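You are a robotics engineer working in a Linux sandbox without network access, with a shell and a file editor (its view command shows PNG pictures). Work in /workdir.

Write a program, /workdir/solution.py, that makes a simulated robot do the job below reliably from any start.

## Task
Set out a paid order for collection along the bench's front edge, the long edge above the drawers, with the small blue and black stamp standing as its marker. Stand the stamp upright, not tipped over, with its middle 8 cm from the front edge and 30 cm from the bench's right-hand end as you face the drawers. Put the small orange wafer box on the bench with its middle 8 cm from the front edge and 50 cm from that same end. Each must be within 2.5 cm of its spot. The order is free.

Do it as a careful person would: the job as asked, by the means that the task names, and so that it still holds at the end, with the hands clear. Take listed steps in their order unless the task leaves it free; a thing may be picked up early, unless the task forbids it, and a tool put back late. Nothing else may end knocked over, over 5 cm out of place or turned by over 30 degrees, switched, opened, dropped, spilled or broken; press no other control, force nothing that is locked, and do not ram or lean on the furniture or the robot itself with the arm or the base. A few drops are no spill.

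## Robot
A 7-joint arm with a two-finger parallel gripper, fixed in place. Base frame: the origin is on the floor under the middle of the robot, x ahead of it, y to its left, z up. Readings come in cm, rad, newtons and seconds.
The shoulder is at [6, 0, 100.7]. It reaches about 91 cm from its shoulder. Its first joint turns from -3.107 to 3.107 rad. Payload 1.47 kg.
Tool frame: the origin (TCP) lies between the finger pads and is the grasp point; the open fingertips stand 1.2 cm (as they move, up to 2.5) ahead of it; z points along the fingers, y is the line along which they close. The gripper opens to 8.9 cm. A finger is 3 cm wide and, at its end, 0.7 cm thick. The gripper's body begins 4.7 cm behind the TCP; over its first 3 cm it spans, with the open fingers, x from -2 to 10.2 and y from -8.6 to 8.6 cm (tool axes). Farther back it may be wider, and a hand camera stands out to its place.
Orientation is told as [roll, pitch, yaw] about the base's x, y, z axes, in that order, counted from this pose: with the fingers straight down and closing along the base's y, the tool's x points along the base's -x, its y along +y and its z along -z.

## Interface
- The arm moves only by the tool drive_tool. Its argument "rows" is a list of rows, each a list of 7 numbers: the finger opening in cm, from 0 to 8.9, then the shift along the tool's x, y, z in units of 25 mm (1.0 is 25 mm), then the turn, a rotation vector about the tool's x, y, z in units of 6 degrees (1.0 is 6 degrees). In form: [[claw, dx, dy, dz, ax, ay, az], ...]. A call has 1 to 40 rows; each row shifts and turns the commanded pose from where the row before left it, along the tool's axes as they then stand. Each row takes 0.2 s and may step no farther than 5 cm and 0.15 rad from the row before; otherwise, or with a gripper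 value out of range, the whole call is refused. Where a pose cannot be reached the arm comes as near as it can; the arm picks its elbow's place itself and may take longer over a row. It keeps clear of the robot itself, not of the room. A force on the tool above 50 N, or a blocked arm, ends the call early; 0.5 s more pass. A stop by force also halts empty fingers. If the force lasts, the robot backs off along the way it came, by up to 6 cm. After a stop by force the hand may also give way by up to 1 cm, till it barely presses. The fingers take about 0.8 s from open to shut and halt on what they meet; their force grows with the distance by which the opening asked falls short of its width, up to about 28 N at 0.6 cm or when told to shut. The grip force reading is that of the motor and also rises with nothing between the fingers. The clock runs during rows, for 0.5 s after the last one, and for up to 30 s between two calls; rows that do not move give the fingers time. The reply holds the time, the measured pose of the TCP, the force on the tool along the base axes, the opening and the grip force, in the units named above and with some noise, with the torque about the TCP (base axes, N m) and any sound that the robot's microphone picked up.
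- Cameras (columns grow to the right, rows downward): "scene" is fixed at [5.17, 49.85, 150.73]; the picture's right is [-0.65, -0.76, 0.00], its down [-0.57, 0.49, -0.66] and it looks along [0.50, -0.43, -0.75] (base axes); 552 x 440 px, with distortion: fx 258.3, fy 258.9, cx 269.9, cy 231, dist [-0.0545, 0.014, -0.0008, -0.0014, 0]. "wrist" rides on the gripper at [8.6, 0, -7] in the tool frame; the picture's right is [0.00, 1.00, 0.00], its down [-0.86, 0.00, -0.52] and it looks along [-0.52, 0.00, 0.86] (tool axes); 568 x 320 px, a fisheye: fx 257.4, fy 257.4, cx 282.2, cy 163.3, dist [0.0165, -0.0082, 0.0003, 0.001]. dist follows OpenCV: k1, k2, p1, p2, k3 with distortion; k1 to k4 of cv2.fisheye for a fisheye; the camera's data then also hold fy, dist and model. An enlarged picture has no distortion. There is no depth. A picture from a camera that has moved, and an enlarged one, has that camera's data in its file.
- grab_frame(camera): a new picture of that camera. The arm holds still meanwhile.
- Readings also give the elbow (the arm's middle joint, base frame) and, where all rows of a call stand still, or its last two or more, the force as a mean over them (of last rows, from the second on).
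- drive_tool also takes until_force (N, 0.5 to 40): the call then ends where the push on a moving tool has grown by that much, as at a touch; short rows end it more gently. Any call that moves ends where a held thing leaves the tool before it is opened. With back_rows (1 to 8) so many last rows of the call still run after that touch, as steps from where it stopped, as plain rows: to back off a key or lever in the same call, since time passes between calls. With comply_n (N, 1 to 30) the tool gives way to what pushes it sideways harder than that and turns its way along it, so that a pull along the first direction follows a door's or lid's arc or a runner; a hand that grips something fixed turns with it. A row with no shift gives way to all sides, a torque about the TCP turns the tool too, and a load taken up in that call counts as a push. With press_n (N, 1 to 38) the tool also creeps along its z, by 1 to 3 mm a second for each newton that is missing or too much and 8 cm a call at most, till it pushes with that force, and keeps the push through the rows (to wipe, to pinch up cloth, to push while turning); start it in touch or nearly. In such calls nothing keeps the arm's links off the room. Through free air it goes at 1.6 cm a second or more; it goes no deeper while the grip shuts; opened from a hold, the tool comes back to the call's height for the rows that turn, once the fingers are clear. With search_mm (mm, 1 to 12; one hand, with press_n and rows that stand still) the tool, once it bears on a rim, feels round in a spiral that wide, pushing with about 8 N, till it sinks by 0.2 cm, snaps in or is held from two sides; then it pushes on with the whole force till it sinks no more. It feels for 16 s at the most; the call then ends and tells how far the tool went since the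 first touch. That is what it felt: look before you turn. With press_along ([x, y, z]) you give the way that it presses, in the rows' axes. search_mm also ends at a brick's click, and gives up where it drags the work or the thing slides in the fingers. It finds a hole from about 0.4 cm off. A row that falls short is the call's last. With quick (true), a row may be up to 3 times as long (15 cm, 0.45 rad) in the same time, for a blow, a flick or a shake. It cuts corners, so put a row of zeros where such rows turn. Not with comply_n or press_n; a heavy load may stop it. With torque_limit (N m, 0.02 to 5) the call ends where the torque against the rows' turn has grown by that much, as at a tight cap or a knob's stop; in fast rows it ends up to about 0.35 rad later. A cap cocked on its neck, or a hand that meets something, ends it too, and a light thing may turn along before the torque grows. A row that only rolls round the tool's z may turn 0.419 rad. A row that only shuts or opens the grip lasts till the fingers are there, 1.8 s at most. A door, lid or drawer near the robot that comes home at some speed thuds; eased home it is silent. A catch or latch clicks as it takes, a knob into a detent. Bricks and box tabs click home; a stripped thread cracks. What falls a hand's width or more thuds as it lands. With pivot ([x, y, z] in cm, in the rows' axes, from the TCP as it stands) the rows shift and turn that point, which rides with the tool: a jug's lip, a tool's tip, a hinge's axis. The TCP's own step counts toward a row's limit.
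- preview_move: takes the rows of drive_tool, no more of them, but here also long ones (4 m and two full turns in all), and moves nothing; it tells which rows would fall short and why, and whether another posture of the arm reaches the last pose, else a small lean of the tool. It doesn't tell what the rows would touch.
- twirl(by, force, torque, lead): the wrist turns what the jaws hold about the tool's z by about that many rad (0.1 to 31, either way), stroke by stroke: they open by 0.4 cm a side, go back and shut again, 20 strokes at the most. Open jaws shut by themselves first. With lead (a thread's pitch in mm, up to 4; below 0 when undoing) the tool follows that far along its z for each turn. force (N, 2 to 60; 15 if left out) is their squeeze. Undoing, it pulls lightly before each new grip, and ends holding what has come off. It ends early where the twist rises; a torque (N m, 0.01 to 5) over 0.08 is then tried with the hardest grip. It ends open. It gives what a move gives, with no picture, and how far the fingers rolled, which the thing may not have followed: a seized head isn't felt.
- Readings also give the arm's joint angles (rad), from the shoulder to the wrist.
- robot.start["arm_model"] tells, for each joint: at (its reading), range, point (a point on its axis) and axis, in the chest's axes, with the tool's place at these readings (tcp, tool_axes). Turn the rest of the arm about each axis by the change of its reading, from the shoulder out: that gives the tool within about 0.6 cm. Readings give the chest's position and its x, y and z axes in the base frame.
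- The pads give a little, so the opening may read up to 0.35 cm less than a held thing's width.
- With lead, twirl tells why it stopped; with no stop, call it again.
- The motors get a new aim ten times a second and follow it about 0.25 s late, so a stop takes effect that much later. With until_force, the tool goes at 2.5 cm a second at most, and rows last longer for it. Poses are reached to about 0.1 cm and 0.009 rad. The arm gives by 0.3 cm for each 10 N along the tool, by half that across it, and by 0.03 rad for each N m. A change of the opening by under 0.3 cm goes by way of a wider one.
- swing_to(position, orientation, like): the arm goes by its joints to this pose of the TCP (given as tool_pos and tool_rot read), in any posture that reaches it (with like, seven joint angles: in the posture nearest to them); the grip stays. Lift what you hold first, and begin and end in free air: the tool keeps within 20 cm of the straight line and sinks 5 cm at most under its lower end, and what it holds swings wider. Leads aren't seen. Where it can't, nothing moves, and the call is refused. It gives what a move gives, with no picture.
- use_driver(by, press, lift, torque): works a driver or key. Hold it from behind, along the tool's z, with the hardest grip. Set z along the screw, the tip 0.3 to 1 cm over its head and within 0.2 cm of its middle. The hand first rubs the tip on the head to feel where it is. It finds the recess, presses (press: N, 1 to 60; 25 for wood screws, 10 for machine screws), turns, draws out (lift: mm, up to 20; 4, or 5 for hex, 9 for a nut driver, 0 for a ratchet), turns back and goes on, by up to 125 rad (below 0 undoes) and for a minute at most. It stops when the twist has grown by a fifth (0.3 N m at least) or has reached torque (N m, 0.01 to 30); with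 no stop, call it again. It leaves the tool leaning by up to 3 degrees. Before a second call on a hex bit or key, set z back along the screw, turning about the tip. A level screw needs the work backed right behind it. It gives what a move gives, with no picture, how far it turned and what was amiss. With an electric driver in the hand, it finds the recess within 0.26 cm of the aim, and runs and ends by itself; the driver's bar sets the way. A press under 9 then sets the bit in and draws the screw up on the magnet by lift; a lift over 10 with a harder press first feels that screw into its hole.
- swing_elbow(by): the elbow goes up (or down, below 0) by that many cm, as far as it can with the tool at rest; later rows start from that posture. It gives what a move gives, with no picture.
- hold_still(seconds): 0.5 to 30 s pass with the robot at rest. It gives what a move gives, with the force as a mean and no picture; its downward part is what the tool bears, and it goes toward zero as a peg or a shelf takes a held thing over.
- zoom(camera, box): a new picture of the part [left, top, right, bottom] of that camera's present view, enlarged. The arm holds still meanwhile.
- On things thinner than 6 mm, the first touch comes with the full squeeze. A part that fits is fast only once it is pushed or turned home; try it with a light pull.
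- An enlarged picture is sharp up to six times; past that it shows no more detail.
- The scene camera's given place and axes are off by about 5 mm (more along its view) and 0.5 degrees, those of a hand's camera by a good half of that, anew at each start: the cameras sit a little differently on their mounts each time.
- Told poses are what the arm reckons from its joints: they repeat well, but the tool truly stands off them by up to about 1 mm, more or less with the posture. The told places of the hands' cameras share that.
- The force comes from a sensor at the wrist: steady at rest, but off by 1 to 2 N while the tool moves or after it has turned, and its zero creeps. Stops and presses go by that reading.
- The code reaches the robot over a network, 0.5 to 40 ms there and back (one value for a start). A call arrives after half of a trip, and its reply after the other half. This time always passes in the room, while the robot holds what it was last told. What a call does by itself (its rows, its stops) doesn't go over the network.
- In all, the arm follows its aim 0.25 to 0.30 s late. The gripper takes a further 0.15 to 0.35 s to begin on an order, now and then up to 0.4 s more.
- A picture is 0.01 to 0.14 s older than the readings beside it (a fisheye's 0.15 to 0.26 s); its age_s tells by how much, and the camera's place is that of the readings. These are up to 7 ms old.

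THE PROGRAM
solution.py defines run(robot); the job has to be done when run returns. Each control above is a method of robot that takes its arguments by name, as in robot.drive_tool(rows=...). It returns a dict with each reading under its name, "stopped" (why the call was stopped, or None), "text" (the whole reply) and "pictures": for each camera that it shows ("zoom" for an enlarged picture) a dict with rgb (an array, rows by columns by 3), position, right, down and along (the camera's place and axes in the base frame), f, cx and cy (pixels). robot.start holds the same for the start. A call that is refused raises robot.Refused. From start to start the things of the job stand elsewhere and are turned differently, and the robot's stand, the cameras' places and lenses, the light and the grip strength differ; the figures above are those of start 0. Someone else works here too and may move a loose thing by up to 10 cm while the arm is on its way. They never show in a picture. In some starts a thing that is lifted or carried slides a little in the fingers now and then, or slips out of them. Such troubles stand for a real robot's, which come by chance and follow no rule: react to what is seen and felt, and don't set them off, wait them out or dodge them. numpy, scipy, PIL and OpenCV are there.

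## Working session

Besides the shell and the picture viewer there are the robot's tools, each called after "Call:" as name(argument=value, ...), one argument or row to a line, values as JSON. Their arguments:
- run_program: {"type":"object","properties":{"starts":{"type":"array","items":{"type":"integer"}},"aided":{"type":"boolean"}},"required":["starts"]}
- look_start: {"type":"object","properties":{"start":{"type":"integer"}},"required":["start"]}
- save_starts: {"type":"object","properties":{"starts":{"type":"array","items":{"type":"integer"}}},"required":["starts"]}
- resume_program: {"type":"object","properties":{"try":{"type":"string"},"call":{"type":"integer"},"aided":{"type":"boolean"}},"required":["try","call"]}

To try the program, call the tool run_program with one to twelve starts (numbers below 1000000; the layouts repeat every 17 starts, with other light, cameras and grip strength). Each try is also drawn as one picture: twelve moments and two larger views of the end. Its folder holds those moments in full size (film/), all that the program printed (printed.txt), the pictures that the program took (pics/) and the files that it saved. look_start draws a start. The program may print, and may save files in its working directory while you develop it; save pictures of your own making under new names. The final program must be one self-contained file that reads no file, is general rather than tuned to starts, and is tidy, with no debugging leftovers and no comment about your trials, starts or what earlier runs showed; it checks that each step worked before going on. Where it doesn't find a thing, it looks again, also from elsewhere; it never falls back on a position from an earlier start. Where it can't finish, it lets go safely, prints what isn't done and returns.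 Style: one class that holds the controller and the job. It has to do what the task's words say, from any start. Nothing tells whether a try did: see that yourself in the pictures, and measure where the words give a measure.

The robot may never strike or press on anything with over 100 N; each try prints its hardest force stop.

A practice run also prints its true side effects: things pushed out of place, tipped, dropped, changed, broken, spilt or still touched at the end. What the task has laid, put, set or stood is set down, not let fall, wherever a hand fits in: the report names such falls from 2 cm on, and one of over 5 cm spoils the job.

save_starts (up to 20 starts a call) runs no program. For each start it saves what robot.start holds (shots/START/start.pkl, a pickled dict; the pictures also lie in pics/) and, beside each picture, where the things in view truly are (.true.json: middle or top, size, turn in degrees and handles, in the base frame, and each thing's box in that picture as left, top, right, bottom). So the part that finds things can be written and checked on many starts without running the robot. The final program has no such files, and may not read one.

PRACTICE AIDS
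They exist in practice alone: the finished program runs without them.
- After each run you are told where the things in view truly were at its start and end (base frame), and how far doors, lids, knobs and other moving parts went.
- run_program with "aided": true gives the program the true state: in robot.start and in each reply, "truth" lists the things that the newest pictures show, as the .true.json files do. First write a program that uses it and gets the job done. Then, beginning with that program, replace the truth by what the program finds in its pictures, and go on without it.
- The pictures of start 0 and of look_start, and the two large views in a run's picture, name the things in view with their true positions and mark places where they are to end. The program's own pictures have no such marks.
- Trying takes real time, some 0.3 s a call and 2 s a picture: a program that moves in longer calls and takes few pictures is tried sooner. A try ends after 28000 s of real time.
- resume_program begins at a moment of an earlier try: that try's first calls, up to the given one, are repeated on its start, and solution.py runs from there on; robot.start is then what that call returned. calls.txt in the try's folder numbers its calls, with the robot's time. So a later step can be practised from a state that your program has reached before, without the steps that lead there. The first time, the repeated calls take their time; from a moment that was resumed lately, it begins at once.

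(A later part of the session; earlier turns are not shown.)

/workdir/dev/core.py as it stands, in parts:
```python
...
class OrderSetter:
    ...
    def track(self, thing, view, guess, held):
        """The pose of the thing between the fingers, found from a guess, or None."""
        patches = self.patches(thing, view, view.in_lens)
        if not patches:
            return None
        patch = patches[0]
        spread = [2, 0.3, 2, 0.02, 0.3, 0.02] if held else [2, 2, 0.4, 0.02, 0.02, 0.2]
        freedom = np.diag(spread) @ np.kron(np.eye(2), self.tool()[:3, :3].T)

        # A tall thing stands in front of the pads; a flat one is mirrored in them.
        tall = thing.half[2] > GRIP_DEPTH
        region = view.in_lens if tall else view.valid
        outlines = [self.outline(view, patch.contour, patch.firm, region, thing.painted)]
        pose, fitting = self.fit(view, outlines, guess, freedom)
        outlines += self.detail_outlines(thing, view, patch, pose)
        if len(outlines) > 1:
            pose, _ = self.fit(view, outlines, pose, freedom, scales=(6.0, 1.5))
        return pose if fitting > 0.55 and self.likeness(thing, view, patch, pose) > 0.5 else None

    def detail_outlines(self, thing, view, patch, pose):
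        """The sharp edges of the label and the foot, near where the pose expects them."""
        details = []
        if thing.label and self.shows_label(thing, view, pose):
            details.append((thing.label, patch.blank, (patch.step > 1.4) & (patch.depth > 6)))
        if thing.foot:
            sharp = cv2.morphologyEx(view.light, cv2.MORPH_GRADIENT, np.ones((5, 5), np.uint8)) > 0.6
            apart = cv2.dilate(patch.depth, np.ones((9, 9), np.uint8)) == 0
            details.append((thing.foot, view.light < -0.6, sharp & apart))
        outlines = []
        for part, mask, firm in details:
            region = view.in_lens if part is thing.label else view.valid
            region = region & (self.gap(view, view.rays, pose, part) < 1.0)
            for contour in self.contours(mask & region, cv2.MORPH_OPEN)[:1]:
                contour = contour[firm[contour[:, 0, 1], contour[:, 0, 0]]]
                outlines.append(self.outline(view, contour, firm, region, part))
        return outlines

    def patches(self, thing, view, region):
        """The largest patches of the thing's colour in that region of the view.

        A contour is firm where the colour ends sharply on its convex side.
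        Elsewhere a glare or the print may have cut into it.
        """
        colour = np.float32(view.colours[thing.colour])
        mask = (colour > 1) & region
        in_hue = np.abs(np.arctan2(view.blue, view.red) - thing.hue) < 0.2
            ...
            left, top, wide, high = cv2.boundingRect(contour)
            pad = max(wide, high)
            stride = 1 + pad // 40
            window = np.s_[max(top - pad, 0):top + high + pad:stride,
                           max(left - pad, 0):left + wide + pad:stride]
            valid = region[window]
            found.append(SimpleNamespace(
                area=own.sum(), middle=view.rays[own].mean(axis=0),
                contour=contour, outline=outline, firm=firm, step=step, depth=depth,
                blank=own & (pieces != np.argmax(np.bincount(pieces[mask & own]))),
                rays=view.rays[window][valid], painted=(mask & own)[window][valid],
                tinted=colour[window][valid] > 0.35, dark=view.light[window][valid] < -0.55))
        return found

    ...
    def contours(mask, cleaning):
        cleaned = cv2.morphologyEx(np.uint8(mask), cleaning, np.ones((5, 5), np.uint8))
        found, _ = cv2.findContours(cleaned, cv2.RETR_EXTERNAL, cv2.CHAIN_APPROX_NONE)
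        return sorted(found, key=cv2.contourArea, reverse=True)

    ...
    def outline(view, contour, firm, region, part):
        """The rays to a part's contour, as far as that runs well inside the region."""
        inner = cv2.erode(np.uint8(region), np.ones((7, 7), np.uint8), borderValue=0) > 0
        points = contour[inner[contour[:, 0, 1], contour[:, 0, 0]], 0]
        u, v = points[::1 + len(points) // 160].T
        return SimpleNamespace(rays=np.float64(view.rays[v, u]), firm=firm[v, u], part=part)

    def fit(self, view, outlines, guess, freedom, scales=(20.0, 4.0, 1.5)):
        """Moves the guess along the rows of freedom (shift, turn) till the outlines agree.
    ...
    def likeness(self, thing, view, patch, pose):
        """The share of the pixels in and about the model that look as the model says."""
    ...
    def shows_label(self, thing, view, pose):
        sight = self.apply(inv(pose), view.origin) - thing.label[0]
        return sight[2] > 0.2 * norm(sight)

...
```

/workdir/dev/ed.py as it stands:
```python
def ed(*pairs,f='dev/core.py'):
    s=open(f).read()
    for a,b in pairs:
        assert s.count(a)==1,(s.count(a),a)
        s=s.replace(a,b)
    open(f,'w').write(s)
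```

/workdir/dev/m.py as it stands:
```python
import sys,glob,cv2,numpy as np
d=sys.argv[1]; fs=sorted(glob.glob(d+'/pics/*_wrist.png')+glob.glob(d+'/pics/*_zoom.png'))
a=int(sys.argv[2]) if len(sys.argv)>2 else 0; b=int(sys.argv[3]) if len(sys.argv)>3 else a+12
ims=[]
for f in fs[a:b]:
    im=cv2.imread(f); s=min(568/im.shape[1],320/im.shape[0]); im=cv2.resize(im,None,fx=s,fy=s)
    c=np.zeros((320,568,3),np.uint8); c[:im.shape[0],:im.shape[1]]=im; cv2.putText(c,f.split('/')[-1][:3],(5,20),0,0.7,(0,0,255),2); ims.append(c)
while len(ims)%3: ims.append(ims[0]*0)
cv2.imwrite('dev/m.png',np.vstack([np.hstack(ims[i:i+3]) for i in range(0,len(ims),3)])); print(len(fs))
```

View /workdir/dev/m.png

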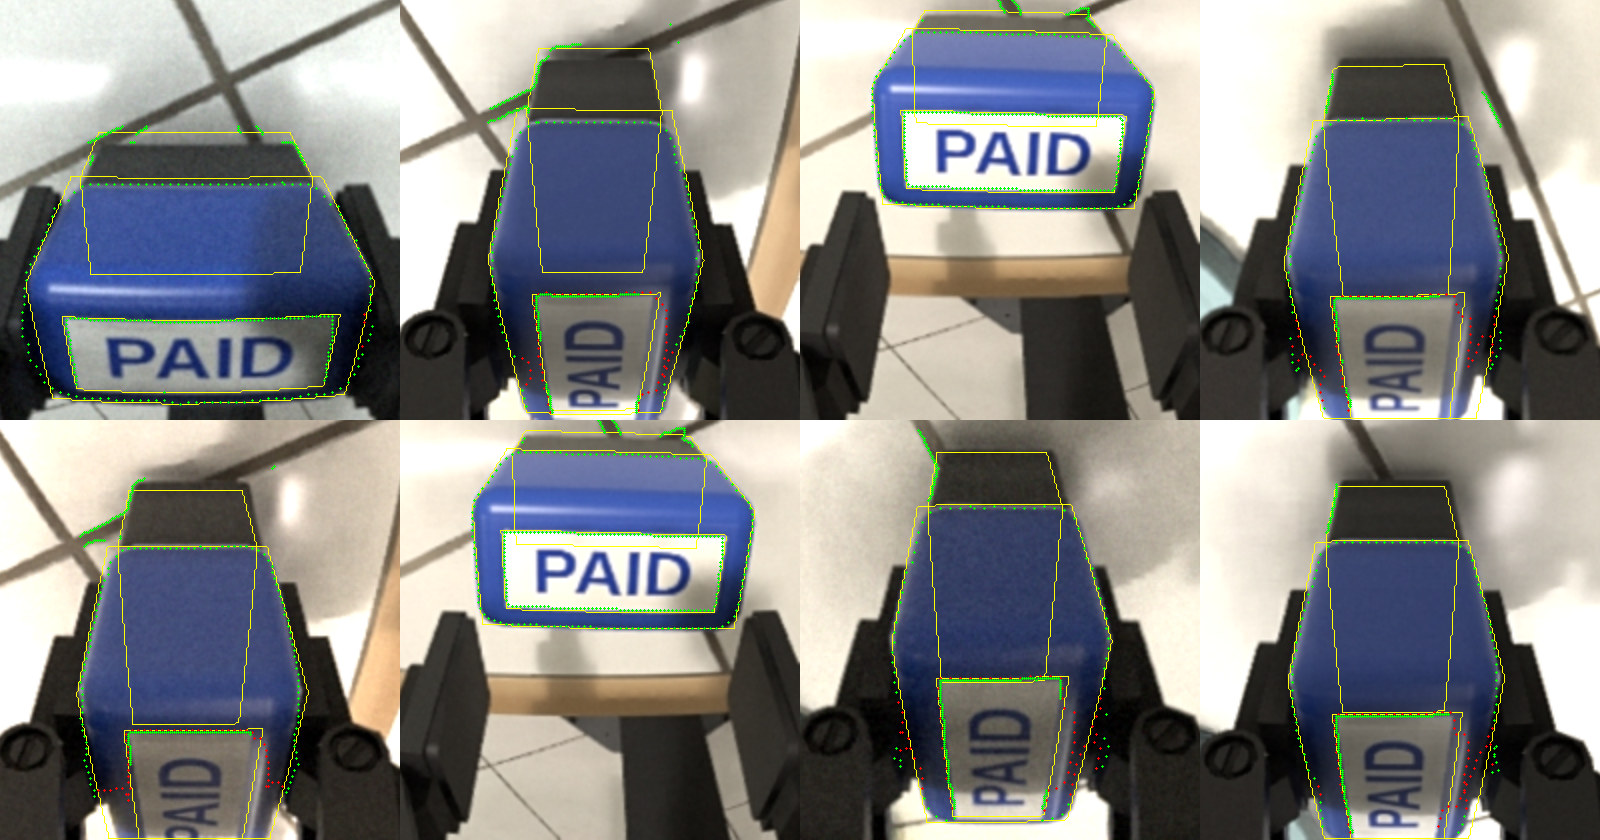

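```bash
cd /workdir && cat > /tmp/e.py <<'E'
import sys; sys.path.insert(0,'dev'); from ed import ed
s=open('dev/core.py').read()
a=s.index('        outlines += self.detail_outlines'); b=s.index('    def patches(')
ed((s[a:b],'''        if thing.label and self.shows_label(thing, view, pose):
            for contour in self.contours(patch.blank, cv2.MORPH_OPEN)[:1]:
                sharp = contour[patch.printed[contour[:, 0, 1], contour[:, 0, 0]]]
                outlines.append(self.outline(view, sharp, patch.printed, region, thing.label))
                pose, _ = self.fit(view, outlines, pose, freedom, scales=(3.0, 1.5))
        return pose if fitting > 0.55 and self.likeness(thing, view, patch, pose) > 0.5 else None

'''),
('contour=contour, outline=outline, firm=firm, step=step, depth=depth,','contour=contour, outline=outline, firm=firm, printed=(step > 1.4) & (depth > 6),'))
E
python /tmp/e.py && python dev/trk.py && python dev/off.py 'runs/003_*' | tail -32 | cut -c1-200
```

```text
(np.float64(2.8394923929582516), '_start3', 'lifted', True, np.float64(0.9), np.float64(0.9), array([-0.31, -0.22,  0.34]))
(np.float64(2.6334956184981677), '_start4', 'down', True, np.float64(0.96), np.float64(0.91), array([ 0.1 , -0.18,  0.47]))
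(np.float64(2.456622239733981), 'start10', 'shut', True, np.float64(0.94), np.float64(0.92), array([ 0.04, -0.07,  0.55]))
(np.float64(2.3240273527347286), '_start6', 'down', True, np.float64(0.92), np.float64(0.93), array([ 0.26, -0.15,  0.77]))
(np.float64(2.26194788789085), '_start7', 'shut', True, np.float64(0.86), np.float64(0.92), array([-0.12, -0.42, -0.35]))
(np.float64(2.224854023933457), '_start1', 'lifted', True, np.float64(0.84), np.float64(0.91), array([-0.12, -0.05,  0.33]))
(np.float64(2.1876880288923477), '_start1', 'shut', True, np.float64(0.86), np.float64(0.9), array([-0.16, -0.03,  0.31]))
(np.float64(2.0700750388068543), 'start10', 'lifted', True, np.float64(0.95), np.float64(0.94), array([ 0.02, -0.02,  0.47]))
fit [0.84 0.88 0.95] like [0.88 0.9  0.93]
runs/003_start3 True 79.95000000000002 (array([-0.27, -0.43, -0.05]), np.float64(0.26)) (array([-0.66, -0.25, -0.05]), np.float64(-0.33)) 0.8
runs/003_start4 True 80.29 (array([0.13, 0.88, 0.29]), np.float64(-0.06)) (array([0.13, 1.02, 0.29]), np.float64(-0.05)) 0.8
runs/003_start5 True 80.55000000000001 (array([0.6 , 0.6 , 0.55]), np.float64(-0.33)) (array([0.62, 0.56, 0.55]), np.float64(-0.0)) 0.8
runs/003_start6 True 80.81 (array([0.41, 1.33, 0.81]), np.float64(-0.0)) (array([0.79, 0.26, 0.81]), np.float64(1.01)) 0.8
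runs/003_start7 True 79.86000000000001 (array([-0.37,  0.36, -0.14]), np.float64(0.01)) (array([-0.06,  0.86, -0.14]), np.float64(-0.0)) 0.8
runs/003_start8 True 79.70000000000002 (array([ 0.37,  0.12, -0.3 ]), np.float64(-0.0)) (array([ 0.64,  0.15, -0.3 ]), np.float64(-0.26)) 0.8
('stamp', 'after', False) 0 / 12 mean  max  t 0.0 ['1', '10', '12', '13', '16', '2', '3', '4', '5', '6', '7', '8']
('stamp', 'after', True) 12 / 12 mean [-0.02 -0.06  0.06  0.    0.  ] max [0.45 0.72 0.81 0.61 0.  ] t 0.06 []
('stamp', 'around', True) 12 / 12 mean [-0.02  0.05 -0.09 -0.21  1.36] max [0.36 0.59 0.64 0.56 2.03] t 0.03 []
('stamp', 'down', True) 12 / 12 mean [-0.01 -0.03  0.09 -0.15  1.1 ] max [0.31 0.47 0.77 0.96 2.63] t 0.03 []
('stamp', 'final', False) 12 / 12 mean [ 0.14 -0.01  0.06  0.46  0.  ] max [0.71 0.52 0.81 1.44 0.  ] t 0.04 []
('stamp', 'hover', False) 0 / 15 mean  max  t 0.0 ['1', '10', '10', '10', '12', '13', '16', '2', '3', '4', '4', '5', '6', '7', '8']
('stamp', 'hover', True) 12 / 12 mean [ 0.05 -0.05  0.06 -0.02  0.  ] max [0.39 0.55 0.81 0.53 0.  ] t 0.06 []
('stamp', 'lifted', True) 12 / 12 mean [-0.    0.01  0.04 -0.18  1.07] max [0.34 0.46 0.65 1.21 2.84] t 0.04 []
('stamp', 'near', False) 0 / 14 mean  max  t 0.0 ['1', '10', '10', '12', '13', '16', '2', '3', '4', '4', '5', '6', '7', '8']
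('stamp', 'near', True) 12 / 12 mean [ 0.04 -0.02  0.06 -0.17  0.  ] max [0.35 0.66 0.81 0.74 0.  ] t 0.07 []
('stamp', 'over', True) 12 / 12 mean [-0.01 -0.    0.01 -0.18  0.8 ] max [0.41 0.46 0.7  1.17 1.94] t 0.04 []
('stamp', 'shut', True) 12 / 12 mean [-0.01 -0.04  0.07  0.04  1.51] max [0.35 0.46 0.78 1.11 2.46] t 0.04 []
('stamp', 'survey', False) 36 / 36 mean [ 0.01  0.2   0.06 -0.11  0.  ] max [0.65 0.85 0.81 2.62 0.  ] t 0.04 []
('wafer box', 'after', False) 12 / 12 mean [-0.05 -0.05  0.06 -0.28  0.  ] max [0.6  1.08 0.81 0.77 0.  ] t 0.05 []
('wafer box', 'after', True) 12 / 12 mean [-0.05  0.02  0.06 -0.2   0.  ] max [0.43 0.65 0.81 0.61 0.  ] t 0.06 []
('wafer box', 'around', True) 12 / 12 mean [-0.05  0.03  0.03  0.13  0.49] max [0.39 0.48 0.49 0.57 0.93] t 0.02 []
('wafer box', 'down', True) 12 / 12 mean [-0.07  0.08 -0.04  0.04  0.24] max [0.42 0.5  0.51 0.47 0.93] t 0.02 []
('wafer box', 'final', False) 12 / 12 mean [0.04 0.13 0.06 0.03 0.  ] max [0.69 0.49 0.81 1.08 0.  ] t 0.06 []
('wafer box', 'hover', False) 10 / 12 mean [-0.11  0.2   0.06  0.47  0.  ] max [0.83 1.26 0.81 1.19 0.  ] t 0.07 ['16', '4']
('wafer box', 'hover', True) 15 / 15 mean [ 0.05  0.04  0.11 -0.3   0.  ] max [0.27 0.69 0.81 0.81 0.  ] t 0.06 []
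('wafer box', 'lifted', True) 12 / 12 mean [-0.05  0.1  -0.07  0.19  0.4 ] max [0.41 0.55 0.53 0.53 0.74] t 0.02 []
('wafer box', 'near', False) 0 / 12 mean  max  t 0.07 ['1', '10', '12', '13', '16', '2', '3', '4', '5', '6', '7', '8']
('wafer box', 'near', True) 14 / 14 mean [-0.26 -0.09  0.09 -0.25  0.  ] max [3.3  3.33 0.81 3.36 0.  ] t 0.05 []
('wafer box', 'over', True) 12 / 12 mean [-0.09  0.08 -0.04  0.18  0.23] max [0.42 0.45 0.51 0.66 1.29] t 0.02 []
('wafer box', 'shut', True) 12 / 12 mean [-0.06  0.09 -0.06  0.27  0.45] max [0.41 0.49 0.53 0.83 1.51] t 0.02 []
('wafer box', 'survey', False) 33 / 36 mean [ 0.07  0.13  0.09 -0.02  0.  ] max [0.89 0.69 0.81 1.91 0.  ] t 0.06 ['12', '16', '16']
```

```bash
cd /workdir && cat dev/core.py dev/wrap.py > solution.py && ls runs/004_start3 runs/004_start3/film | head -40; cat runs/004_start3/printed.txt
```

```text
runs/004_start3:
calls.txt
dev.txt
film
film.png
log2.pkl
pics
printed.txt
solution.py

runs/004_start3/film:
00_0s.png
01_6s.png
02_14s.png
03_23s.png
04_31s.png
05_37s.png
06_49s.png
07_56s.png
08_64s.png
09_69s.png
10_76s.png
11_80s.png
bench [ 58.58 -17.29  80.  ] -0.27
The wafer box was not where the hand aimed; aiming again.
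The stamp slipped or was stopped on the way; taking it anew.
The wafer box is set out, 0.1 cm from its spot.
The stamp is set out, 0.9 cm from its spot.
```

Call:
run_program(
  starts=[102,103,104,105,106,107,108,109],
)

```text
start 102: the program ran to its end; ended at 110 s after 77 calls; force stops 0; side effects: none; picture: runs/005_start102/film.png
truly, at the start (base frame, cm): self-inking stamp middle [72.0, -1.2, 83.6], turned -90.0 degrees; bench corner top [64.0, 15.0, 80.0], turned -90.0 degrees; wafer box middle [68.9, 22.7, 81.5], turned -90.0 degrees
truly, at the end (base frame, cm): self-inking stamp middle [61.7, 8.1, 83.6], turned -90.0 degrees; bench corner top [64.0, 15.0, 80.0], turned -90.0 degrees; wafer box middle [61.5, 28.1, 81.5], turned -91.0 degrees; loose canister lid middle [85.3, 10.5, 80.6], turned -82.0 degrees
truly, parts that move: second tool cabinet drawer slides from 0 (shut) to 455 (open) mm: 0 at the start, 0 to 0 on the way, 0 at the end; third tool cabinet drawer slides from 0 (shut) to 455 (open) mm: 0 at the start, 0 to 0 on the way, 0 at the end
bench [ 53.83 -22.21  79.06] 0.28
The wafer box slipped or was stopped on the way; taking it anew.
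The wafer box is set out, 0.8 cm from its spot.
The stamp is set out, 0.3 cm from its spot.

start 103: the program ran to its end; ended at 74 s after 51 calls; force stops 0; side effects: none; picture: runs/005_start103/film.png
truly, at the start (base frame, cm): self-inking stamp middle [78.9, -18.7, 83.6], turned -90.0 degrees; bench corner top [69.0, 10.0, 80.0], turned -90.0 degrees; wafer box middle [62.6, 14.0, 81.5], turned -90.0 degrees
truly, at the end (base frame, cm): self-inking stamp middle [67.3, 3.2, 83.6], turned -90.0 degrees; bench corner top [69.0, 10.0, 80.0], turned -90.0 degrees; wafer box middle [67.7, 23.0, 81.5], turned -90.0 degrees; loose canister lid middle [90.3, 5.5, 80.6], turned -82.0 degrees; black strap middle [90.6, 18.6, 80.4], its own corners [[97.1, 18.8, 80.1], [95.9, 21.5, 80.1], [87.2, 22.4, 80.3], [90.0, 22.2, 80.5]], 90% lying open; small black cloth middle [93.3, 22.7, 80.2], its own corners [[89.5, 25.4, 80.1], [91.4, 18.9, 80.5], [97.2, 19.9, 80.3], [95.2, 26.6, 80.3]], 100% lying open; sponge middle [100.0, 13.6, 81.2]
truly, parts that move: top tool cabinet drawer slides from 0 (shut) to 455 (open) mm: 0 at the start, 0 to 0 on the way, 0 at the end; second tool cabinet drawer slides from 0 (shut) to 455 (open) mm: 0 at the start, 0 to 0 on the way, 0 at the end
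bench [ 59.31 -26.76  80.46] -0.28
The wafer box is set out, 0.4 cm from its spot.
The stamp is set out, 0.1 cm from its spot.

start 104: the program ran to its end; ended at 299 s after 180 calls; force stops 0; side effects: none; picture: runs/005_start104/film.png
truly, at the start (base frame, cm): self-inking stamp middle [68.2, -1.4, 83.6], turned -90.0 degrees; bench corner top [64.0, 20.0, 80.0], turned -90.0 degrees; wafer box middle [70.0, 23.2, 81.5], turned -90.0 degrees
truly, at the end (base frame, cm): self-inking stamp middle [68.2, -1.4, 83.6], turned -90.0 degrees; bench corner top [64.0, 20.0, 80.0], turned -90.0 degrees; wafer box middle [66.4, 18.6, 81.5], turned -87.0 degrees; loose canister lid middle [85.3, 15.5, 80.6], turned -82.0 degrees; black strap middle [85.6, 28.6, 80.4], its own corners [[92.1, 28.8, 80.1], [90.9, 31.5, 80.1], [82.2, 32.4, 80.3], [85.0, 32.2, 80.5]], 90% lying open; small black cloth middle [88.3, 32.7, 80.2], its own corners [[84.5, 35.4, 80.1], [86.4, 28.9, 80.5], [92.2, 29.9, 80.3], [90.2, 36.6, 80.3]], 100% lying open; sponge middle [95.0, 23.6, 81.2]
truly, parts that move: top tool cabinet drawer slides from 0 (shut) to 455 (open) mm: 0 at the start, 0 to 0 on the way, 0 at the end; second tool cabinet drawer slides from 0 (shut) to 455 (open) mm: 0 at the start, 0 to 0 on the way, 0 at the end
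bench [ 54.66 -16.38  79.54] 0.01
The wafer box was not where the hand aimed; aiming again.
The wafer box slipped or was stopped on the way; taking it anew.
The wafer box slipped or was stopped on the way; taking it anew.
The wafer box slipped or was stopped on the way; taking it anew.
The wafer box slipped or was stopped on the way; taking it anew.
The wafer box slipped or was stopped on the way; taking it anew.
The wafer box slipped or was stopped on the way; taking it anew.
The wafer box slipped or was stopped on the way; taking it anew.
The wafer box slipped or was stopped on the way; taking it anew.
The wafer box slipped or was stopped on the way; taking it anew.
The wafer box slipped or was stopped on the way; taking it anew.
Not done: the wafer box is not set out on its spot.
Not done: the stamp is not set out on its spot.

start 105: the program ran to its end; ended at 116 s after 85 calls; force stops 0; side effects: stamp tipped; picture: runs/005_start105/film.png
truly, at the start (base frame, cm): self-inking stamp middle [78.2, 8.5, 83.6], turned -90.0 degrees; bench corner top [69.0, 20.0, 80.0], turned -90.0 degrees; wafer box middle [73.1, 24.5, 81.5], turned -90.0 degrees
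truly, at the end (base frame, cm): self-inking stamp middle [63.5, 13.1, 81.7], turned -91.0 degrees; bench corner top [69.0, 20.0, 80.0], turned -90.0 degrees; wafer box middle [67.4, 33.0, 81.5], turned -90.0 degrees; loose canister lid middle [90.3, 15.5, 80.6], turned -82.0 degrees; black strap middle [90.6, 28.7, 80.4], its own corners [[97.1, 28.8, 80.1], [95.9, 31.5, 80.1], [87.2, 32.4, 80.3], [89.9, 32.2, 80.5]], 90% lying open; small black cloth middle [93.3, 32.7, 80.2], its own corners [[89.5, 35.4, 80.1], [91.4, 28.9, 80.5], [97.2, 29.9, 80.3], [95.2, 36.6, 80.3]], 100% lying open; sponge middle [100.0, 23.6, 81.2]
truly, parts that move: second tool cabinet drawer slides from 0 (shut) to 455 (open) mm: 0 at the start, 0 to 0 on the way, 0 at the end; third tool cabinet drawer slides from 0 (shut) to 455 (open) mm: 0 at the start, 0 to 0 on the way, 0 at the end
bench [ 59.36 -16.86  79.55] -0.0
The wafer box is set out, 0.0 cm from its spot.
Not done: the stamp is not set out on its spot.

start 106: the program ran to its end; ended at 129 s after 93 calls; force stops 0; side effects: none; picture: runs/005_start106/film.png
truly, at the start (base frame, cm): self-inking stamp middle [70.0, -9.7, 83.6], turned -90.0 degrees; bench corner top [64.0, 20.0, 80.0], turned -90.0 degrees; wafer box middle [56.5, 29.0, 81.5], turned -90.0 degrees; loose canister lid middle [85.3, 15.5, 80.6], turned -82.0 degrees
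truly, at the end (base frame, cm): self-inking stamp middle [62.4, 14.2, 83.6], turned -89.0 degrees; bench corner top [64.0, 20.0, 80.0], turned -90.0 degrees; wafer box middle [62.9, 33.5, 81.5], turned -90.0 degrees; loose canister lid middle [85.3, 15.5, 80.6], turned -82.0 degrees; black strap middle [85.6, 28.6, 80.4], its own corners [[92.1, 28.8, 80.1], [90.9, 31.5, 80.1], [82.2, 32.4, 80.3], [85.0, 32.2, 80.5]], 90% lying open; small black cloth middle [88.3, 32.7, 80.2], its own corners [[84.5, 35.4, 80.1], [86.4, 28.9, 80.5], [92.2, 29.9, 80.3], [90.2, 36.6, 80.3]], 100% lying open; sponge middle [95.0, 23.6, 81.2]
truly, parts that move: top tool cabinet drawer slides from 0 (shut) to 455 (open) mm: 0 at the start, 0 to 0 on the way, 0 at the end; second tool cabinet drawer slides from 0 (shut) to 455 (open) mm: 0 at the start, 0 to 0 on the way, 0 at the end
bench [ 54.62 -16.27  79.97] -0.17
The wafer box was not where the hand aimed; aiming again.
The stamp slipped or was stopped on the way; taking it anew.
The stamp slipped or was stopped on the way; taking it anew.
The wafer box is set out, 0.6 cm from its spot.
The stamp is set out, 0.8 cm from its spot.

start 107: the program ran to its end; ended at 104 s after 72 calls; force stops 0; side effects: none; picture: runs/005_start107/film.png
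truly, at the start (base frame, cm): self-inking stamp middle [71.5, -10.5, 83.6], turned -90.0 degrees; bench corner top [64.0, 10.0, 80.0], turned -90.0 degrees; wafer box middle [69.8, 25.9, 81.5], turned -90.0 degrees
truly, at the end (base frame, cm): self-inking stamp middle [62.5, 2.5, 83.6], turned -90.0 degrees; bench corner top [64.0, 10.0, 80.0], turned -90.0 degrees; wafer box middle [63.0, 23.0, 81.5], turned -88.0 degrees; loose canister lid middle [85.3, 5.5, 80.6], turned -82.0 degrees; black strap middle [85.6, 18.7, 80.4], its own corners [[92.1, 18.8, 80.1], [90.9, 21.5, 80.1], [82.2, 22.4, 80.3], [84.9, 22.2, 80.5]], 90% lying open; small black cloth middle [88.3, 22.7, 80.2], its own corners [[84.5, 25.4, 80.1], [86.4, 18.9, 80.5], [92.2, 19.9, 80.3], [90.2, 26.6, 80.3]], 100% lying open; sponge middle [95.0, 13.6, 81.2]
truly, parts that move: top tool cabinet drawer slides from 0 (shut) to 455 (open) mm: 0 at the start, 0 to 0 on the way, 0 at the end; second tool cabinet drawer slides from 0 (shut) to 455 (open) mm: 0 at the start, 0 to 0 on the way, 0 at the end
bench [ 54.28 -26.75  80.3 ] -0.32
The wafer box was not where the hand aimed; aiming again.
The stamp slipped or was stopped on the way; taking it anew.
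The stamp slipped or was stopped on the way; taking it anew.
The wafer box is set out, 0.6 cm from its spot.
The stamp is set out, 0.6 cm from its spot.

start 108: the program ran to its end; ended at 132 s after 88 calls; force stops 0; side effects: none; picture: runs/005_start108/film.png
truly, at the start (base frame, cm): self-inking stamp middle [71.0, 0.8, 83.6], turned -90.0 degrees; bench corner top [64.0, 10.0, 80.0], turned -90.0 degrees; wafer box middle [71.0, 20.1, 81.5], turned -90.0 degrees
truly, at the end (base frame, cm): self-inking stamp middle [62.5, 3.5, 83.6], turned -91.0 degrees; bench corner top [64.0, 10.0, 80.0], turned -90.0 degrees; wafer box middle [61.9, 23.3, 81.5], turned -90.0 degrees; loose canister lid middle [85.3, 5.5, 80.6], turned -82.0 degrees; black strap middle [85.6, 18.6, 80.4], its own corners [[92.1, 18.8, 80.1], [90.9, 21.5, 80.1], [82.2, 22.4, 80.3], [85.0, 22.2, 80.5]], 90% lying open; small black cloth middle [88.3, 22.7, 80.2], its own corners [[84.5, 25.4, 80.1], [86.4, 18.9, 80.5], [92.2, 19.9, 80.3], [90.2, 26.6, 80.3]], 100% lying open; sponge middle [95.0, 13.6, 81.2]
truly, parts that move: second tool cabinet drawer slides from 0 (shut) to 455 (open) mm: 0 at the start, 0 to 0 on the way, 0 at the end; third tool cabinet drawer slides from 0 (shut) to 455 (open) mm: 0 at the start, 0 to 0 on the way, 0 at the end
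bench [ 54.16 -26.86  79.39] 0.03
The wafer box is set out, 0.5 cm from its spot.
The stamp is set out, 0.2 cm from its spot.

start 109: the program ran to its end; ended at 86 s after 52 calls; force stops 0; side effects: none; picture: runs/005_start109/film.png
truly, at the start (base frame, cm): self-inking stamp middle [76.1, -19.8, 83.6], turned -90.0 degrees; bench corner top [69.0, 10.0, 80.0], turned -90.0 degrees; wafer box middle [62.1, 14.5, 81.5], turned -90.0 degrees
truly, at the end (base frame, cm): self-inking stamp middle [66.9, 3.1, 83.6], turned -91.0 degrees; bench corner top [69.0, 10.0, 80.0], turned -90.0 degrees; wafer box middle [67.1, 22.8, 81.5], turned -91.0 degrees; loose canister lid middle [90.3, 5.5, 80.6], turned -82.0 degrees; black strap middle [90.6, 18.6, 80.4], its own corners [[97.1, 18.8, 80.1], [95.9, 21.5, 80.1], [87.2, 22.4, 80.3], [90.0, 22.2, 80.5]], 90% lying open; small black cloth middle [93.3, 22.7, 80.2], its own corners [[89.5, 25.4, 80.1], [91.4, 18.9, 80.5], [97.2, 19.9, 80.3], [95.2, 26.6, 80.3]], 100% lying open; sponge middle [100.0, 13.6, 81.2]
truly, parts that move: second tool cabinet drawer slides from 0 (shut) to 455 (open) mm: 0 at the start, 0 to 0 on the way, 0 at the end
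bench [ 58.72 -27.23  79.4 ] -0.59
The wafer box is set out, 0.2 cm from its spot.
The stamp is set out, 0.3 cm from its spot.
```

```bash
cd /workdir && cat > dev/lg.py <<'E'
import sys,re
L=open(sys.argv[1]+'/dev.txt').read().split('\n'); a=int(sys.argv[2]) if len(sys.argv)>2 else 0; b=int(sys.argv[3]) if len(sys.argv)>3 else 9999
for i,l in enumerate(L):
    if not a<=i<b or l.endswith('None ') and l.startswith('LOC') and 'n' not in sys.argv[4:]: continue
    l=re.sub(r'\| (elbow|finger_force'+('' if 'j' in sys.argv[4:] else '|joint angles')+r'): [^|]*','',l)
    l=re.sub(r'drive_tool |clock: |tool_pos: |tool_rot: |wafer ','',l).replace('force: ','F').replace('width: ','w').replace(', ',' ').replace(' | ',' ')
    print(i,re.sub(' +',' ',l)[:260])
E
python dev/lg.py runs/005_start104 13 60; echo; python dev/lg.py runs/005_start105 35
```

```text
13 BENCH [ 54.66 -16.38 79.54] yaw 0 z [0. 0. 1.]
14 PLAN box [ 8. 50.] cost 1.23 w 6.0 grasp [70.23 23.27 82.62] yaw 90 z [ 0. 0.57 -0.82] last [62.65 33.62 85.62] yaw 90 z [-0. 0.57 -0.82] n 2 0.5s
15 PLAN box [ 8. 50.] cost 1.23 w 6.0 grasp [70.23 23.27 82.62] yaw 90 z [ 0. 0.57 -0.82] last [62.65 33.62 85.62] yaw 90 z [-0. 0.57 -0.82] n 2 0.4s
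16  18.7 [70.17 16.22 94.5] [-0.002 0.609 -1.578] F[-0.2 -1.2 -0.7] w8.88 
17 LOC 4 box [70.07 23.61 81.04] yaw 90 z [0. 0. 1.] 
19 PLAN box [ 8. 50.] cost 1.15 w 6.0 grasp [70.07 23.61 82.62] yaw 90 z [-0. 0.57 -0.82] last [62.65 33.62 85.62] yaw 90 z [-0. 0.57 -0.82] n 2 0.2s
20  23.1 [70.0 20.26 87.65] [0.0 0.609 -1.571] F[0.4 0.0 0.2] w8.88 
23  25.9 [70.11 22.34 84.79] [-0.003 0.609 -1.573] F[-0.2 0.0 1.2] w8.88 stopped in row 10: the force on the tool changed by as much as was asked; the commanded pose now lies on the row's line as far along as the tool got
24  27.4 [70.04 18.76 89.59] [0.0 0.609 -1.571] F[-0.3 -0.2 0.1] w8.88 
25  28.8 [70.17 17.04 94.11] [0.0 0.609 -1.571] F[-0.2 -0.2 0.2] w8.88 
26 PLAN box [ 8. 50.] cost 1.15 w 6.0 grasp [70.07 23.61 82.62] yaw 90 z [-0. 0.57 -0.82] last [62.65 33.62 85.62] yaw 90 z [-0. 0.57 -0.82] n 2 0.3s
27  30.0 [70.04 16.7 94.57] [-0.002 0.609 -1.571] F[-0.1 -0.1 0.6] w8.88 
28 LOC 6 box [64.99 17.7 81.04] yaw 92 z [0. 0. 1.] 
30 PLAN box [ 8. 50.] cost 1.15 w 6.0 grasp [64.99 17.7 82.62] yaw 92 z [-0.02 0.57 -0.82] last [62.65 33.62 85.62] yaw 90 z [-0. 0.57 -0.82] n 3 0.5s
31 PLAN box [ 8. 50.] cost 1.15 w 6.0 grasp [64.99 17.7 82.62] yaw 92 z [-0.02 0.57 -0.82] last [62.65 33.62 85.62] yaw 90 z [-0. 0.57 -0.82] n 3 0.4s
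32  32.7 [65.28 10.88 94.59] [0.0 0.614 -1.539] F[0.1 0.1 0.2] w8.88 
33 LOC 7 box [65.1 17.58 81.04] yaw -87 z [0. 0. 1.] 
35 PLAN box [ 8. 50.] cost 1.16 w 6.0 grasp [65.1 17.58 82.62] yaw 93 z [-0.03 0.57 -0.82] last [62.65 33.62 85.62] yaw 90 z [-0. 0.57 -0.82] n 3 0.4s
36  37.2 [65.27 14.15 87.48] [-0.003 0.614 -1.524] F[0.0 -0.2 -0.1] w8.88 
37 LOC 8 box [64.96 17.69 81.04] yaw -87 z [0. 0. 1.] 
39  40.4 [65.1 17.6 82.56] [0.002 0.609 -1.528] F[0.6 0.3 0.0] w8.88 
40 TRK 9 box [65.01 17.62 80.8 ] yaw -87 z [ 0. -0. 1.] 
41  42.8 [65.1 17.56 82.59] [0.002 0.609 -1.528] F[0.4 -0.1 -0.1] w5.93 
42  44.1 [65.09 17.55 85.58] [-0.004 0.614 -1.524] F[0.1 0.0 -0.8] w5.93 
43 TRK 10 box [65.26 18.22 82.17] yaw -87 z [ 0.02 -0.24 0.97] 
44  47.6 [65.13 17.65 82.62] [-0.002 0.613 -1.522] F[0.2 0.0 0.2] w5.93 stopped in row 14: the force on the tool changed by as much as was asked; the commanded pose now lies on the row's line as far along as the tool got
45  48.9 [65.13 17.66 82.62] [-0.002 0.613 -1.522] F[0.2 0.0 0.2] w8.88 
46  50.5 [65.29 14.09 87.58] [-0.002 0.613 -1.525] F[0.1 0.3 0.1] w8.88 
47  52.0 [65.46 11.2 94.01] [0.0 0.613 -1.525] F[0.3 0.3 -0.3] w8.88 
48 LOC 11 box [65.3 17.81 81.04] yaw 93 z [0. 0. 1.] 
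50  55.5 [62.61 21.65 109.6] [0.0 0.585 -3.138] F[0.5 -0.8 -0.4] w8.88 
51 LOC 12 box [65.41 17.58 81.04] yaw -87 z [0. 0. 1.] 
52 LOC 12 stamp [68.55 -1.09 83.14] yaw 89 z [0. 0. 1.] 
53 PLAN box [ 8. 50.] cost 1.29 w 6.0 grasp [65.41 17.58 82.62] yaw 93 z [-0.03 0.57 -0.82] last [62.65 33.62 85.62] yaw 90 z [-0. 0.57 -0.82] n 3 0.5s
54 PLAN box [ 8. 50.] cost 1.29 w 6.0 grasp [65.41 17.58 82.62] yaw 93 z [-0.03 0.57 -0.82] last [62.65 33.62 85.62] yaw 90 z [-0. 0.57 -0.82] n 3 0.5s
55  60.0 [65.62 10.63 94.59] [-0.007 0.611 -1.524] F[0.0 0.1 0.2] w8.88 
56 LOC 13 box [65.26 17.69 81.04] yaw -87 z [0. 0. 1.] 
58 PLAN box [ 8. 50.] cost 1.16 w 6.0 grasp [65.26 17.69 82.62] yaw 93 z [-0.03 0.57 -0.82] last [62.65 33.62 85.62] yaw 90 z [-0. 0.57 -0.82] n 3 0.4s
59  64.5 [65.45 14.26 87.47] [0.0 0.611 -1.519] F[0.2 0.5 0.3] w8.88 

35  41.5 [67.34 29.55 87.6] [0.0 0.649 -1.572] F[0.3 0.2 -0.2] w8.88 
36  43.0 [67.31 26.43 94.03] [0.0 0.649 -1.572] F[0.5 0.0 -0.1] w8.88 
37 LOC 10 box [67.34 33.18 81.05] yaw 90 z [0. 0. 1.] 
39 PLAN stamp [ 8. 30.] None 0.1s
40  46.5 [67.43 21.12 109.55] [-0.007 0.583 -3.14] F[0.4 0.7 -0.9] w8.88 
41 LOC 11 box [67.47 33.32 81.05] yaw 90 z [0. 0. 1.] 
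42 LOC 11 stamp [78.5 8.66 83.15] yaw 90 z [0. 0. 1.] 
43 PLAN stamp [ 8. 30.] cost 0.96 w 6.2 grasp [78.5 8.66 84.15] yaw 0 z [ 0.42 0. -0.91] last [67.36 13.14 87.15] yaw -0 z [ 0.42 -0. -0.91] n 2 0.0s
44 PLAN stamp [ 8. 30.] cost 0.96 w 6.2 grasp [78.5 8.66 84.15] yaw 0 z [ 0.42 0. -0.91] last [67.36 13.14 87.15] yaw -0 z [ 0.42 -0. -0.91] n 2 0.0s
45  48.6 [73.35 8.53 96.14] [0.003 0.436 3.142] F[0.3 0.6 -1.3] w8.88 
46 LOC 12 box [67.2 32.94 81.05] yaw 90 z [0. 0. 1.] 
47 LOC 12 stamp [78.26 8.32 83.15] yaw 90 z [0. 0. 1.] 
48 PLAN stamp [ 8. 30.] cost 0.87 w 6.2 grasp [78.26 8.32 84.15] yaw 0 z [ 0.34 0. -0.94] last [67.36 13.14 87.15] yaw -0 z [ 0.34 -0. -0.94] n 2 0.0s
49  52.4 [76.22 8.29 89.81] [0.007 0.347 -3.138] F[-0.1 0.1 0.0] w8.88 
51 LOC 13 stamp [78.13 8.5 83.15] yaw 90 z [0. 0. 1.] 
52  56.0 [78.28 8.32 84.11] [0.0 0.351 -3.142] F[0.1 0.0 0.3] w8.88 
53 TRK 14 stamp [78.1 8.43 83.19] yaw 90 z [-0.02 -0.02 1. ] 
54  58.1 [78.24 8.3 84.23] [-0.006 0.348 3.14] F[1.1 -0.1 2.4] w6.2 
55  59.2 [78.22 8.36 87.11] [0.002 0.349 -3.133] F[-0.3 0.2 -0.4] w6.2 
56 TRK 15 stamp [78.18 8.28 86.05] yaw 90 z [-0.04 -0.02 1. ] 
57  61.7 [67.39 13.16 87.12] [0.0 0.351 -3.141] F[0.1 0.2 -0.5] w6.2 
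58 TRK 16 stamp [66.95 13.21 84.99] yaw 92 z [ 0.18 -0.01 0.98] 
59  62.9 [67.47 13.12 87.14] [0.012 0.534 3.117] F[-0.2 0.2 -0.2] w6.2 
60  65.0 [67.47 13.04 86.0] [0.012 0.533 3.117] F[0.1 -0.2 0.5] w6.2 stopped in row 8: the force on the tool changed by as much as was asked; the commanded pose now lies on the row's line as far along as the tool got
61 TRK 17 stamp None 
62  66.1 [67.42 13.07 86.0] [0.012 0.533 3.117] F[-0.2 0.3 0.7] w6.2 stopped in row 3: the force on the tool changed by as much as was asked; the commanded pose now lies on the row's line as far along as the tool got
63  67.7 [67.42 13.07 86.0] [0.012 0.533 3.117] F[0.1 0.1 -0.1] w8.88 
64  69.2 [64.34 13.22 91.15] [0.012 0.533 3.117] F[0.0 0.1 -0.1] w8.88 
65  70.3 [63.33 13.24 93.97] [0.012 0.533 3.117] F[0.1 0.0 -0.2] w8.88 
66 LOC 18 box [67.37 33.1 81.05] yaw 90 z [0. 0. 1.] 
67 LOC 18 stamp [63.42 13.08 81.25] yaw -90 z [-1. 0.01 0. ] 
68  72.6 [67.41 21.2 109.64] [0.004 0.579 -3.142] F[-0.3 0.2 0.1] w8.88 
69 LOC 19 box [67.5 33.18 81.05] yaw 90 z [0. 0. 1.] 
70 LOC 19 stamp [63.55 13.07 81.25] yaw -90 z [-1. -0. 0.] 
71 PLAN stamp [ 8. 30.] cost 1.96 w 6.2 grasp [62.55 13.07 82.6 ] yaw 0 z [ 0.71 0. -0.71] last [66.2 13.81 87.15] yaw 150 z [ 0.61 -0.35 -0.71] n 3 0.1s
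72 PLAN stamp [ 8. 30.] cost 1.96 w 6.2 grasp [62.55 13.07 82.6 ] yaw 0 z [ 0.71 0. -0.71] last [66.2 13.81 87.15] yaw 150 z [ 0.61 -0.35 -0.71] n 3 0.1s
73  75.3 [54.03 12.99 94.53] [-0.003 0.793 -3.14] F[0.1 0.4 0.3] w8.88 
74 LOC 20 box [67.66 33.26 81.05] yaw -90 z [0. 0. 1.] 
75 LOC 20 stamp [61.13 13.18 81.25] yaw 89 z [ 1. -0.02 0. ] 
76 PLAN stamp [ 8. 30.] None 0.1s
77  78.0 [67.51 21.17 109.49] [-0.001 0.574 3.137] F[-0.1 -0.3 -0.2] w8.88 
78 LOC 21 box [67.4 33.1 81.05] yaw 89 z [0. 0. 1.] 
79 LOC 21 stamp [63.49 13.12 81.25] yaw -90 z [-1. -0. 0.] 
80 PLAN stamp [ 8. 30.] cost 1.96 w 6.2 grasp [62.49 13.12 82.6 ] yaw 0 z [ 0.71 0. -0.71] last [66.2 13.81 87.15] yaw 150 z [ 0.61 -0.35 -0.71] n 3 0.0s
81 PLAN stamp [ 8. 30.] cost 1.96 w 6.2 grasp [62.49 13.12 82.6 ] yaw 0 z [ 0.71 0. -0.71] last [66.2 13.81 87.15] yaw 150 z [ 0.61 -0.35 -0.71] n 3 0.0s
82  80.7 [54.0 13.03 94.57] [0.0 0.785 -3.135] F[0.2 0.3 0.0] w8.88 
83 LOC 22 box [67.6 33.21 81.05] yaw -90 z [0. 0. 1.] 
84 LOC 22 stamp [61.05 13.14 81.25] yaw 89 z [ 1. -0.02 0. ] 
85 PLAN stamp [ 8. 30.] None 0.0s
86  83.2 [67.34 21.15 109.64] [0.0 0.583 -3.14] F[-0.2 0.1 0.1] w8.88 
87 LOC 23 box [67.44 33.13 81.05] yaw 89 z [0. 0. 1.] 
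88 LOC 23 stamp [63.55 13.07 81.25] yaw -92 z [-1. 0.03 0. ] 
89 PLAN stamp [ 8. 30.] cost 1.96 w 6.2 grasp [62.55 13.1 82.6 ] yaw -2 z [ 0.71 -0.02 -0.71] last [66.2 13.81 87.15] yaw 150 z [ 0.61 -0.35 -0.71] n 3 0.0s
90 PLAN stamp [ 8. 30.] cost 1.96 w 6.2 grasp [62.55 13.1 82.6 ] yaw -2 z [ 0.71 -0.02 -0.71] last [66.2 13.81 87.15] yaw 150 z [ 0.61 -0.35 -0.71] n 3 0.0s
91  85.7 [53.99 13.4 94.52] [-0.002 0.785 3.114] F[0.0 0.4 0.3] w8.88 
92 LOC 24 box [67.52 33.08 81.05] yaw -90 z [0. 0. 1.] 
93 LOC 24 stamp [60.99 13.13 81.25] yaw 89 z [ 1. -0.02 0. ] 
94 PLAN stamp [ 8. 30.] None 0.1s
95  88.4 [67.46 21.04 109.51] [0.0 0.58 3.134] F[-0.1 0.4 0.1] w8.88 
96 LOC 25 box [67.56 33.12 81.05] yaw 90 z [0. 0. 1.] 
97 LOC 25 stamp [63.56 13.13 81.25] yaw -90 z [-1. -0. 0.] 
98 PLAN stamp [ 8. 30.] cost 1.96 w 6.2 grasp [62.56 13.13 82.6 ] yaw 0 z [ 0.71 0. -0.71] last [66.2 13.81 87.15] yaw 150 z [ 0.61 -0.35 -0.71] n 3 0.0s
99 PLAN stamp [ 8. 30.] cost 1.96 w 6.2 grasp [62.56 13.13 82.6 ] yaw 0 z [ 0.71 0. -0.71] last [66.2 13.81 87.15] yaw 150 z [ 0.61 -0.35 -0.71] n 3 0.0s
100  91.2 [54.07 13.1 94.66] [-0.003 0.785 -3.138] F[-0.1 0.5 0.2] w8.88 
101 LOC 26 box [67.58 33.22 81.05] yaw -90 z [0. 0. 1.] 
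102 LOC 26 stamp [61.05 13.17 81.25] yaw 89 z [ 1. -0.01 0. ] 
103 PLAN stamp [ 8. 30.] None 0.1s
104  93.9 [67.48 21.13 109.56] [0.002 0.579 -3.14] F[-0.2 0.2 -0.1] w8.88 
105 LOC 27 box [67.44 33.03 81.05] yaw 90 z [0. 0. 1.] 
106 LOC 27 stamp [63.41 12.98 81.25] yaw -91 z [-1. 0.01 0. ] 
107 PLAN stamp [ 8. 30.] cost 1.96 w 6.2 grasp [62.41 12.99 82.6 ] yaw -1 z [ 0.71 -0.01 -0.71] last [66.2 13.81 87.15] yaw 150 z [ 0.61 -0.35 -0.71] n 3 0.0s
108 PLAN stamp [ 8. 30.] cost 1.96 w 6.2 grasp [62.41 12.99 82.6 ] yaw -1 z [ 0.71 -0.01 -0.71] last [66.2 13.81 87.15] yaw 150 z [ 0.61 -0.35 -0.71] n 3 0.0s
109  96.4 [53.83 13.11 94.55] [-0.007 0.787 3.126] F[-0.1 0.3 0.4] w8.88 
110 LOC 28 box [67.61 33.18 81.05] yaw -90 z [0. 0. 1.] 
111 LOC 28 stamp [61.06 13.17 81.25] yaw 89 z [ 1. -0.02 0. ] 
112 PLAN stamp [ 8. 30.] None 0.1s
113  99.0 [67.46 21.17 109.47] [0.009 0.578 3.138] F[-0.3 -0.1 -0.2] w8.88 
114 LOC 29 box [67.43 33.18 81.05] yaw 90 z [0. 0. 1.] 
115 LOC 29 stamp [63.5 13.11 81.25] yaw -92 z [-1. 0.03 0. ] 
116 PLAN stamp [ 8. 30.] cost 1.96 w 6.2 grasp [62.5 13.14 82.6 ] yaw -2 z [ 0.71 -0.02 -0.71] last [66.2 13.81 87.15] yaw 150 z [ 0.61 -0.35 -0.71] n 3 0.0s
117 PLAN stamp [ 8. 30.] cost 1.96 w 6.2 grasp [62.5 13.14 82.6 ] yaw -2 z [ 0.71 -0.02 -0.71] last [66.2 13.81 87.15] yaw 150 z [ 0.61 -0.35 -0.71] n 3 0.0s
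118  101.4 [54.02 13.4 94.66] [-0.004 0.785 3.114] F[0.1 0.2 0.2] w8.88 
119 LOC 30 box [67.63 33.17 81.05] yaw -90 z [0. 0. 1.] 
120 LOC 30 stamp [61.06 13.14 81.25] yaw 89 z [ 1. -0.02 0. ] 
121 PLAN stamp [ 8. 30.] None 0.0s
122  103.9 [67.41 21.13 109.56] [0.0 0.58 3.137] F[-0.2 0.1 -0.1] w8.88 
123 LOC 31 box [67.54 33.22 81.05] yaw 90 z [0. 0. 1.] 
124 LOC 31 stamp [63.56 13.1 81.25] yaw -90 z [-1. -0. 0.] 
125 PLAN stamp [ 8. 30.] cost 1.96 w 6.2 grasp [62.56 13.1 82.6 ] yaw 0 z [ 0.71 0. -0.71] last [66.2 13.81 87.15] yaw 150 z [ 0.61 -0.35 -0.71] n 3 0.0s
126 PLAN stamp [ 8. 30.] cost 1.96 w 6.2 grasp [62.56 13.1 82.6 ] yaw 0 z [ 0.71 0. -0.71] last [66.2 13.81 87.15] yaw 150 z [ 0.61 -0.35 -0.71] n 3 0.0s
127  106.4 [53.99 13.01 94.58] [-0.005 0.787 -3.142] F[-0.2 0.2 0.0] w8.88 
128 LOC 32 box [67.54 33.11 81.05] yaw -90 z [0. 0. 1.] 
129 LOC 32 stamp [60.97 13.09 81.25] yaw 89 z [ 1. -0.02 0. ] 
130 PLAN stamp [ 8. 30.] None 0.1s
131  109.2 [67.42 21.22 109.47] [0.007 0.576 -3.131] F[-0.3 0.1 -0.3] w8.88 
132 LOC 33 box [67.33 33.27 81.05] yaw 89 z [0. 0. 1.] 
133 LOC 33 stamp [63.47 13.24 81.25] yaw -91 z [-1. 0.01 0. ] 
134 PLAN stamp [ 8. 30.] cost 1.96 w 6.2 grasp [62.47 13.26 82.6 ] yaw -1 z [ 0.71 -0.01 -0.71] last [66.2 13.81 87.15] yaw 150 z [ 0.61 -0.35 -0.71] n 3 0.0s
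135 PLAN stamp [ 8. 30.] cost 1.96 w 6.2 grasp [62.47 13.26 82.6 ] yaw -1 z [ 0.71 -0.01 -0.71] last [66.2 13.81 87.15] yaw 150 z [ 0.61 -0.35 -0.71] n 3 0.0s
136  111.8 [53.99 13.42 94.58] [-0.003 0.791 3.12] F[-0.3 0.1 0.2] w8.88 
137 LOC 34 box [67.66 33.14 81.05] yaw -90 z [0. 0. 1.] 
138 LOC 34 stamp [61.01 13.12 81.25] yaw 88 z [ 1. -0.03 0. ] 
139 PLAN stamp [ 8. 30.] None 0.1s
140  114.3 [67.44 21.18 109.53] [0.0 0.581 -3.136] F[-0.2 0.0 -0.2] w8.88 
141 LOC 35 box [67.47 33.07 81.05] yaw 90 z [0. 0. 1.] 
142 LOC 35 stamp [63.52 13.05 81.25] yaw -90 z [-1. -0. 0.] 
143  115.5 [67.38 21.04 109.52] [-0.007 0.576 3.134] F[-0.2 0.2 -0.2] w8.88 
144 LOC 36 box [67.4 33.14 81.05] yaw 90 z [0. 0. 1.] 
145 LOC 36 stamp [63.51 13.07 81.25] yaw -92 z [-1. 0.03 0. ] 
146 
```

```bash
cd /workdir && python dev/m.py runs/005_start104 5 14
```

```text
69
```

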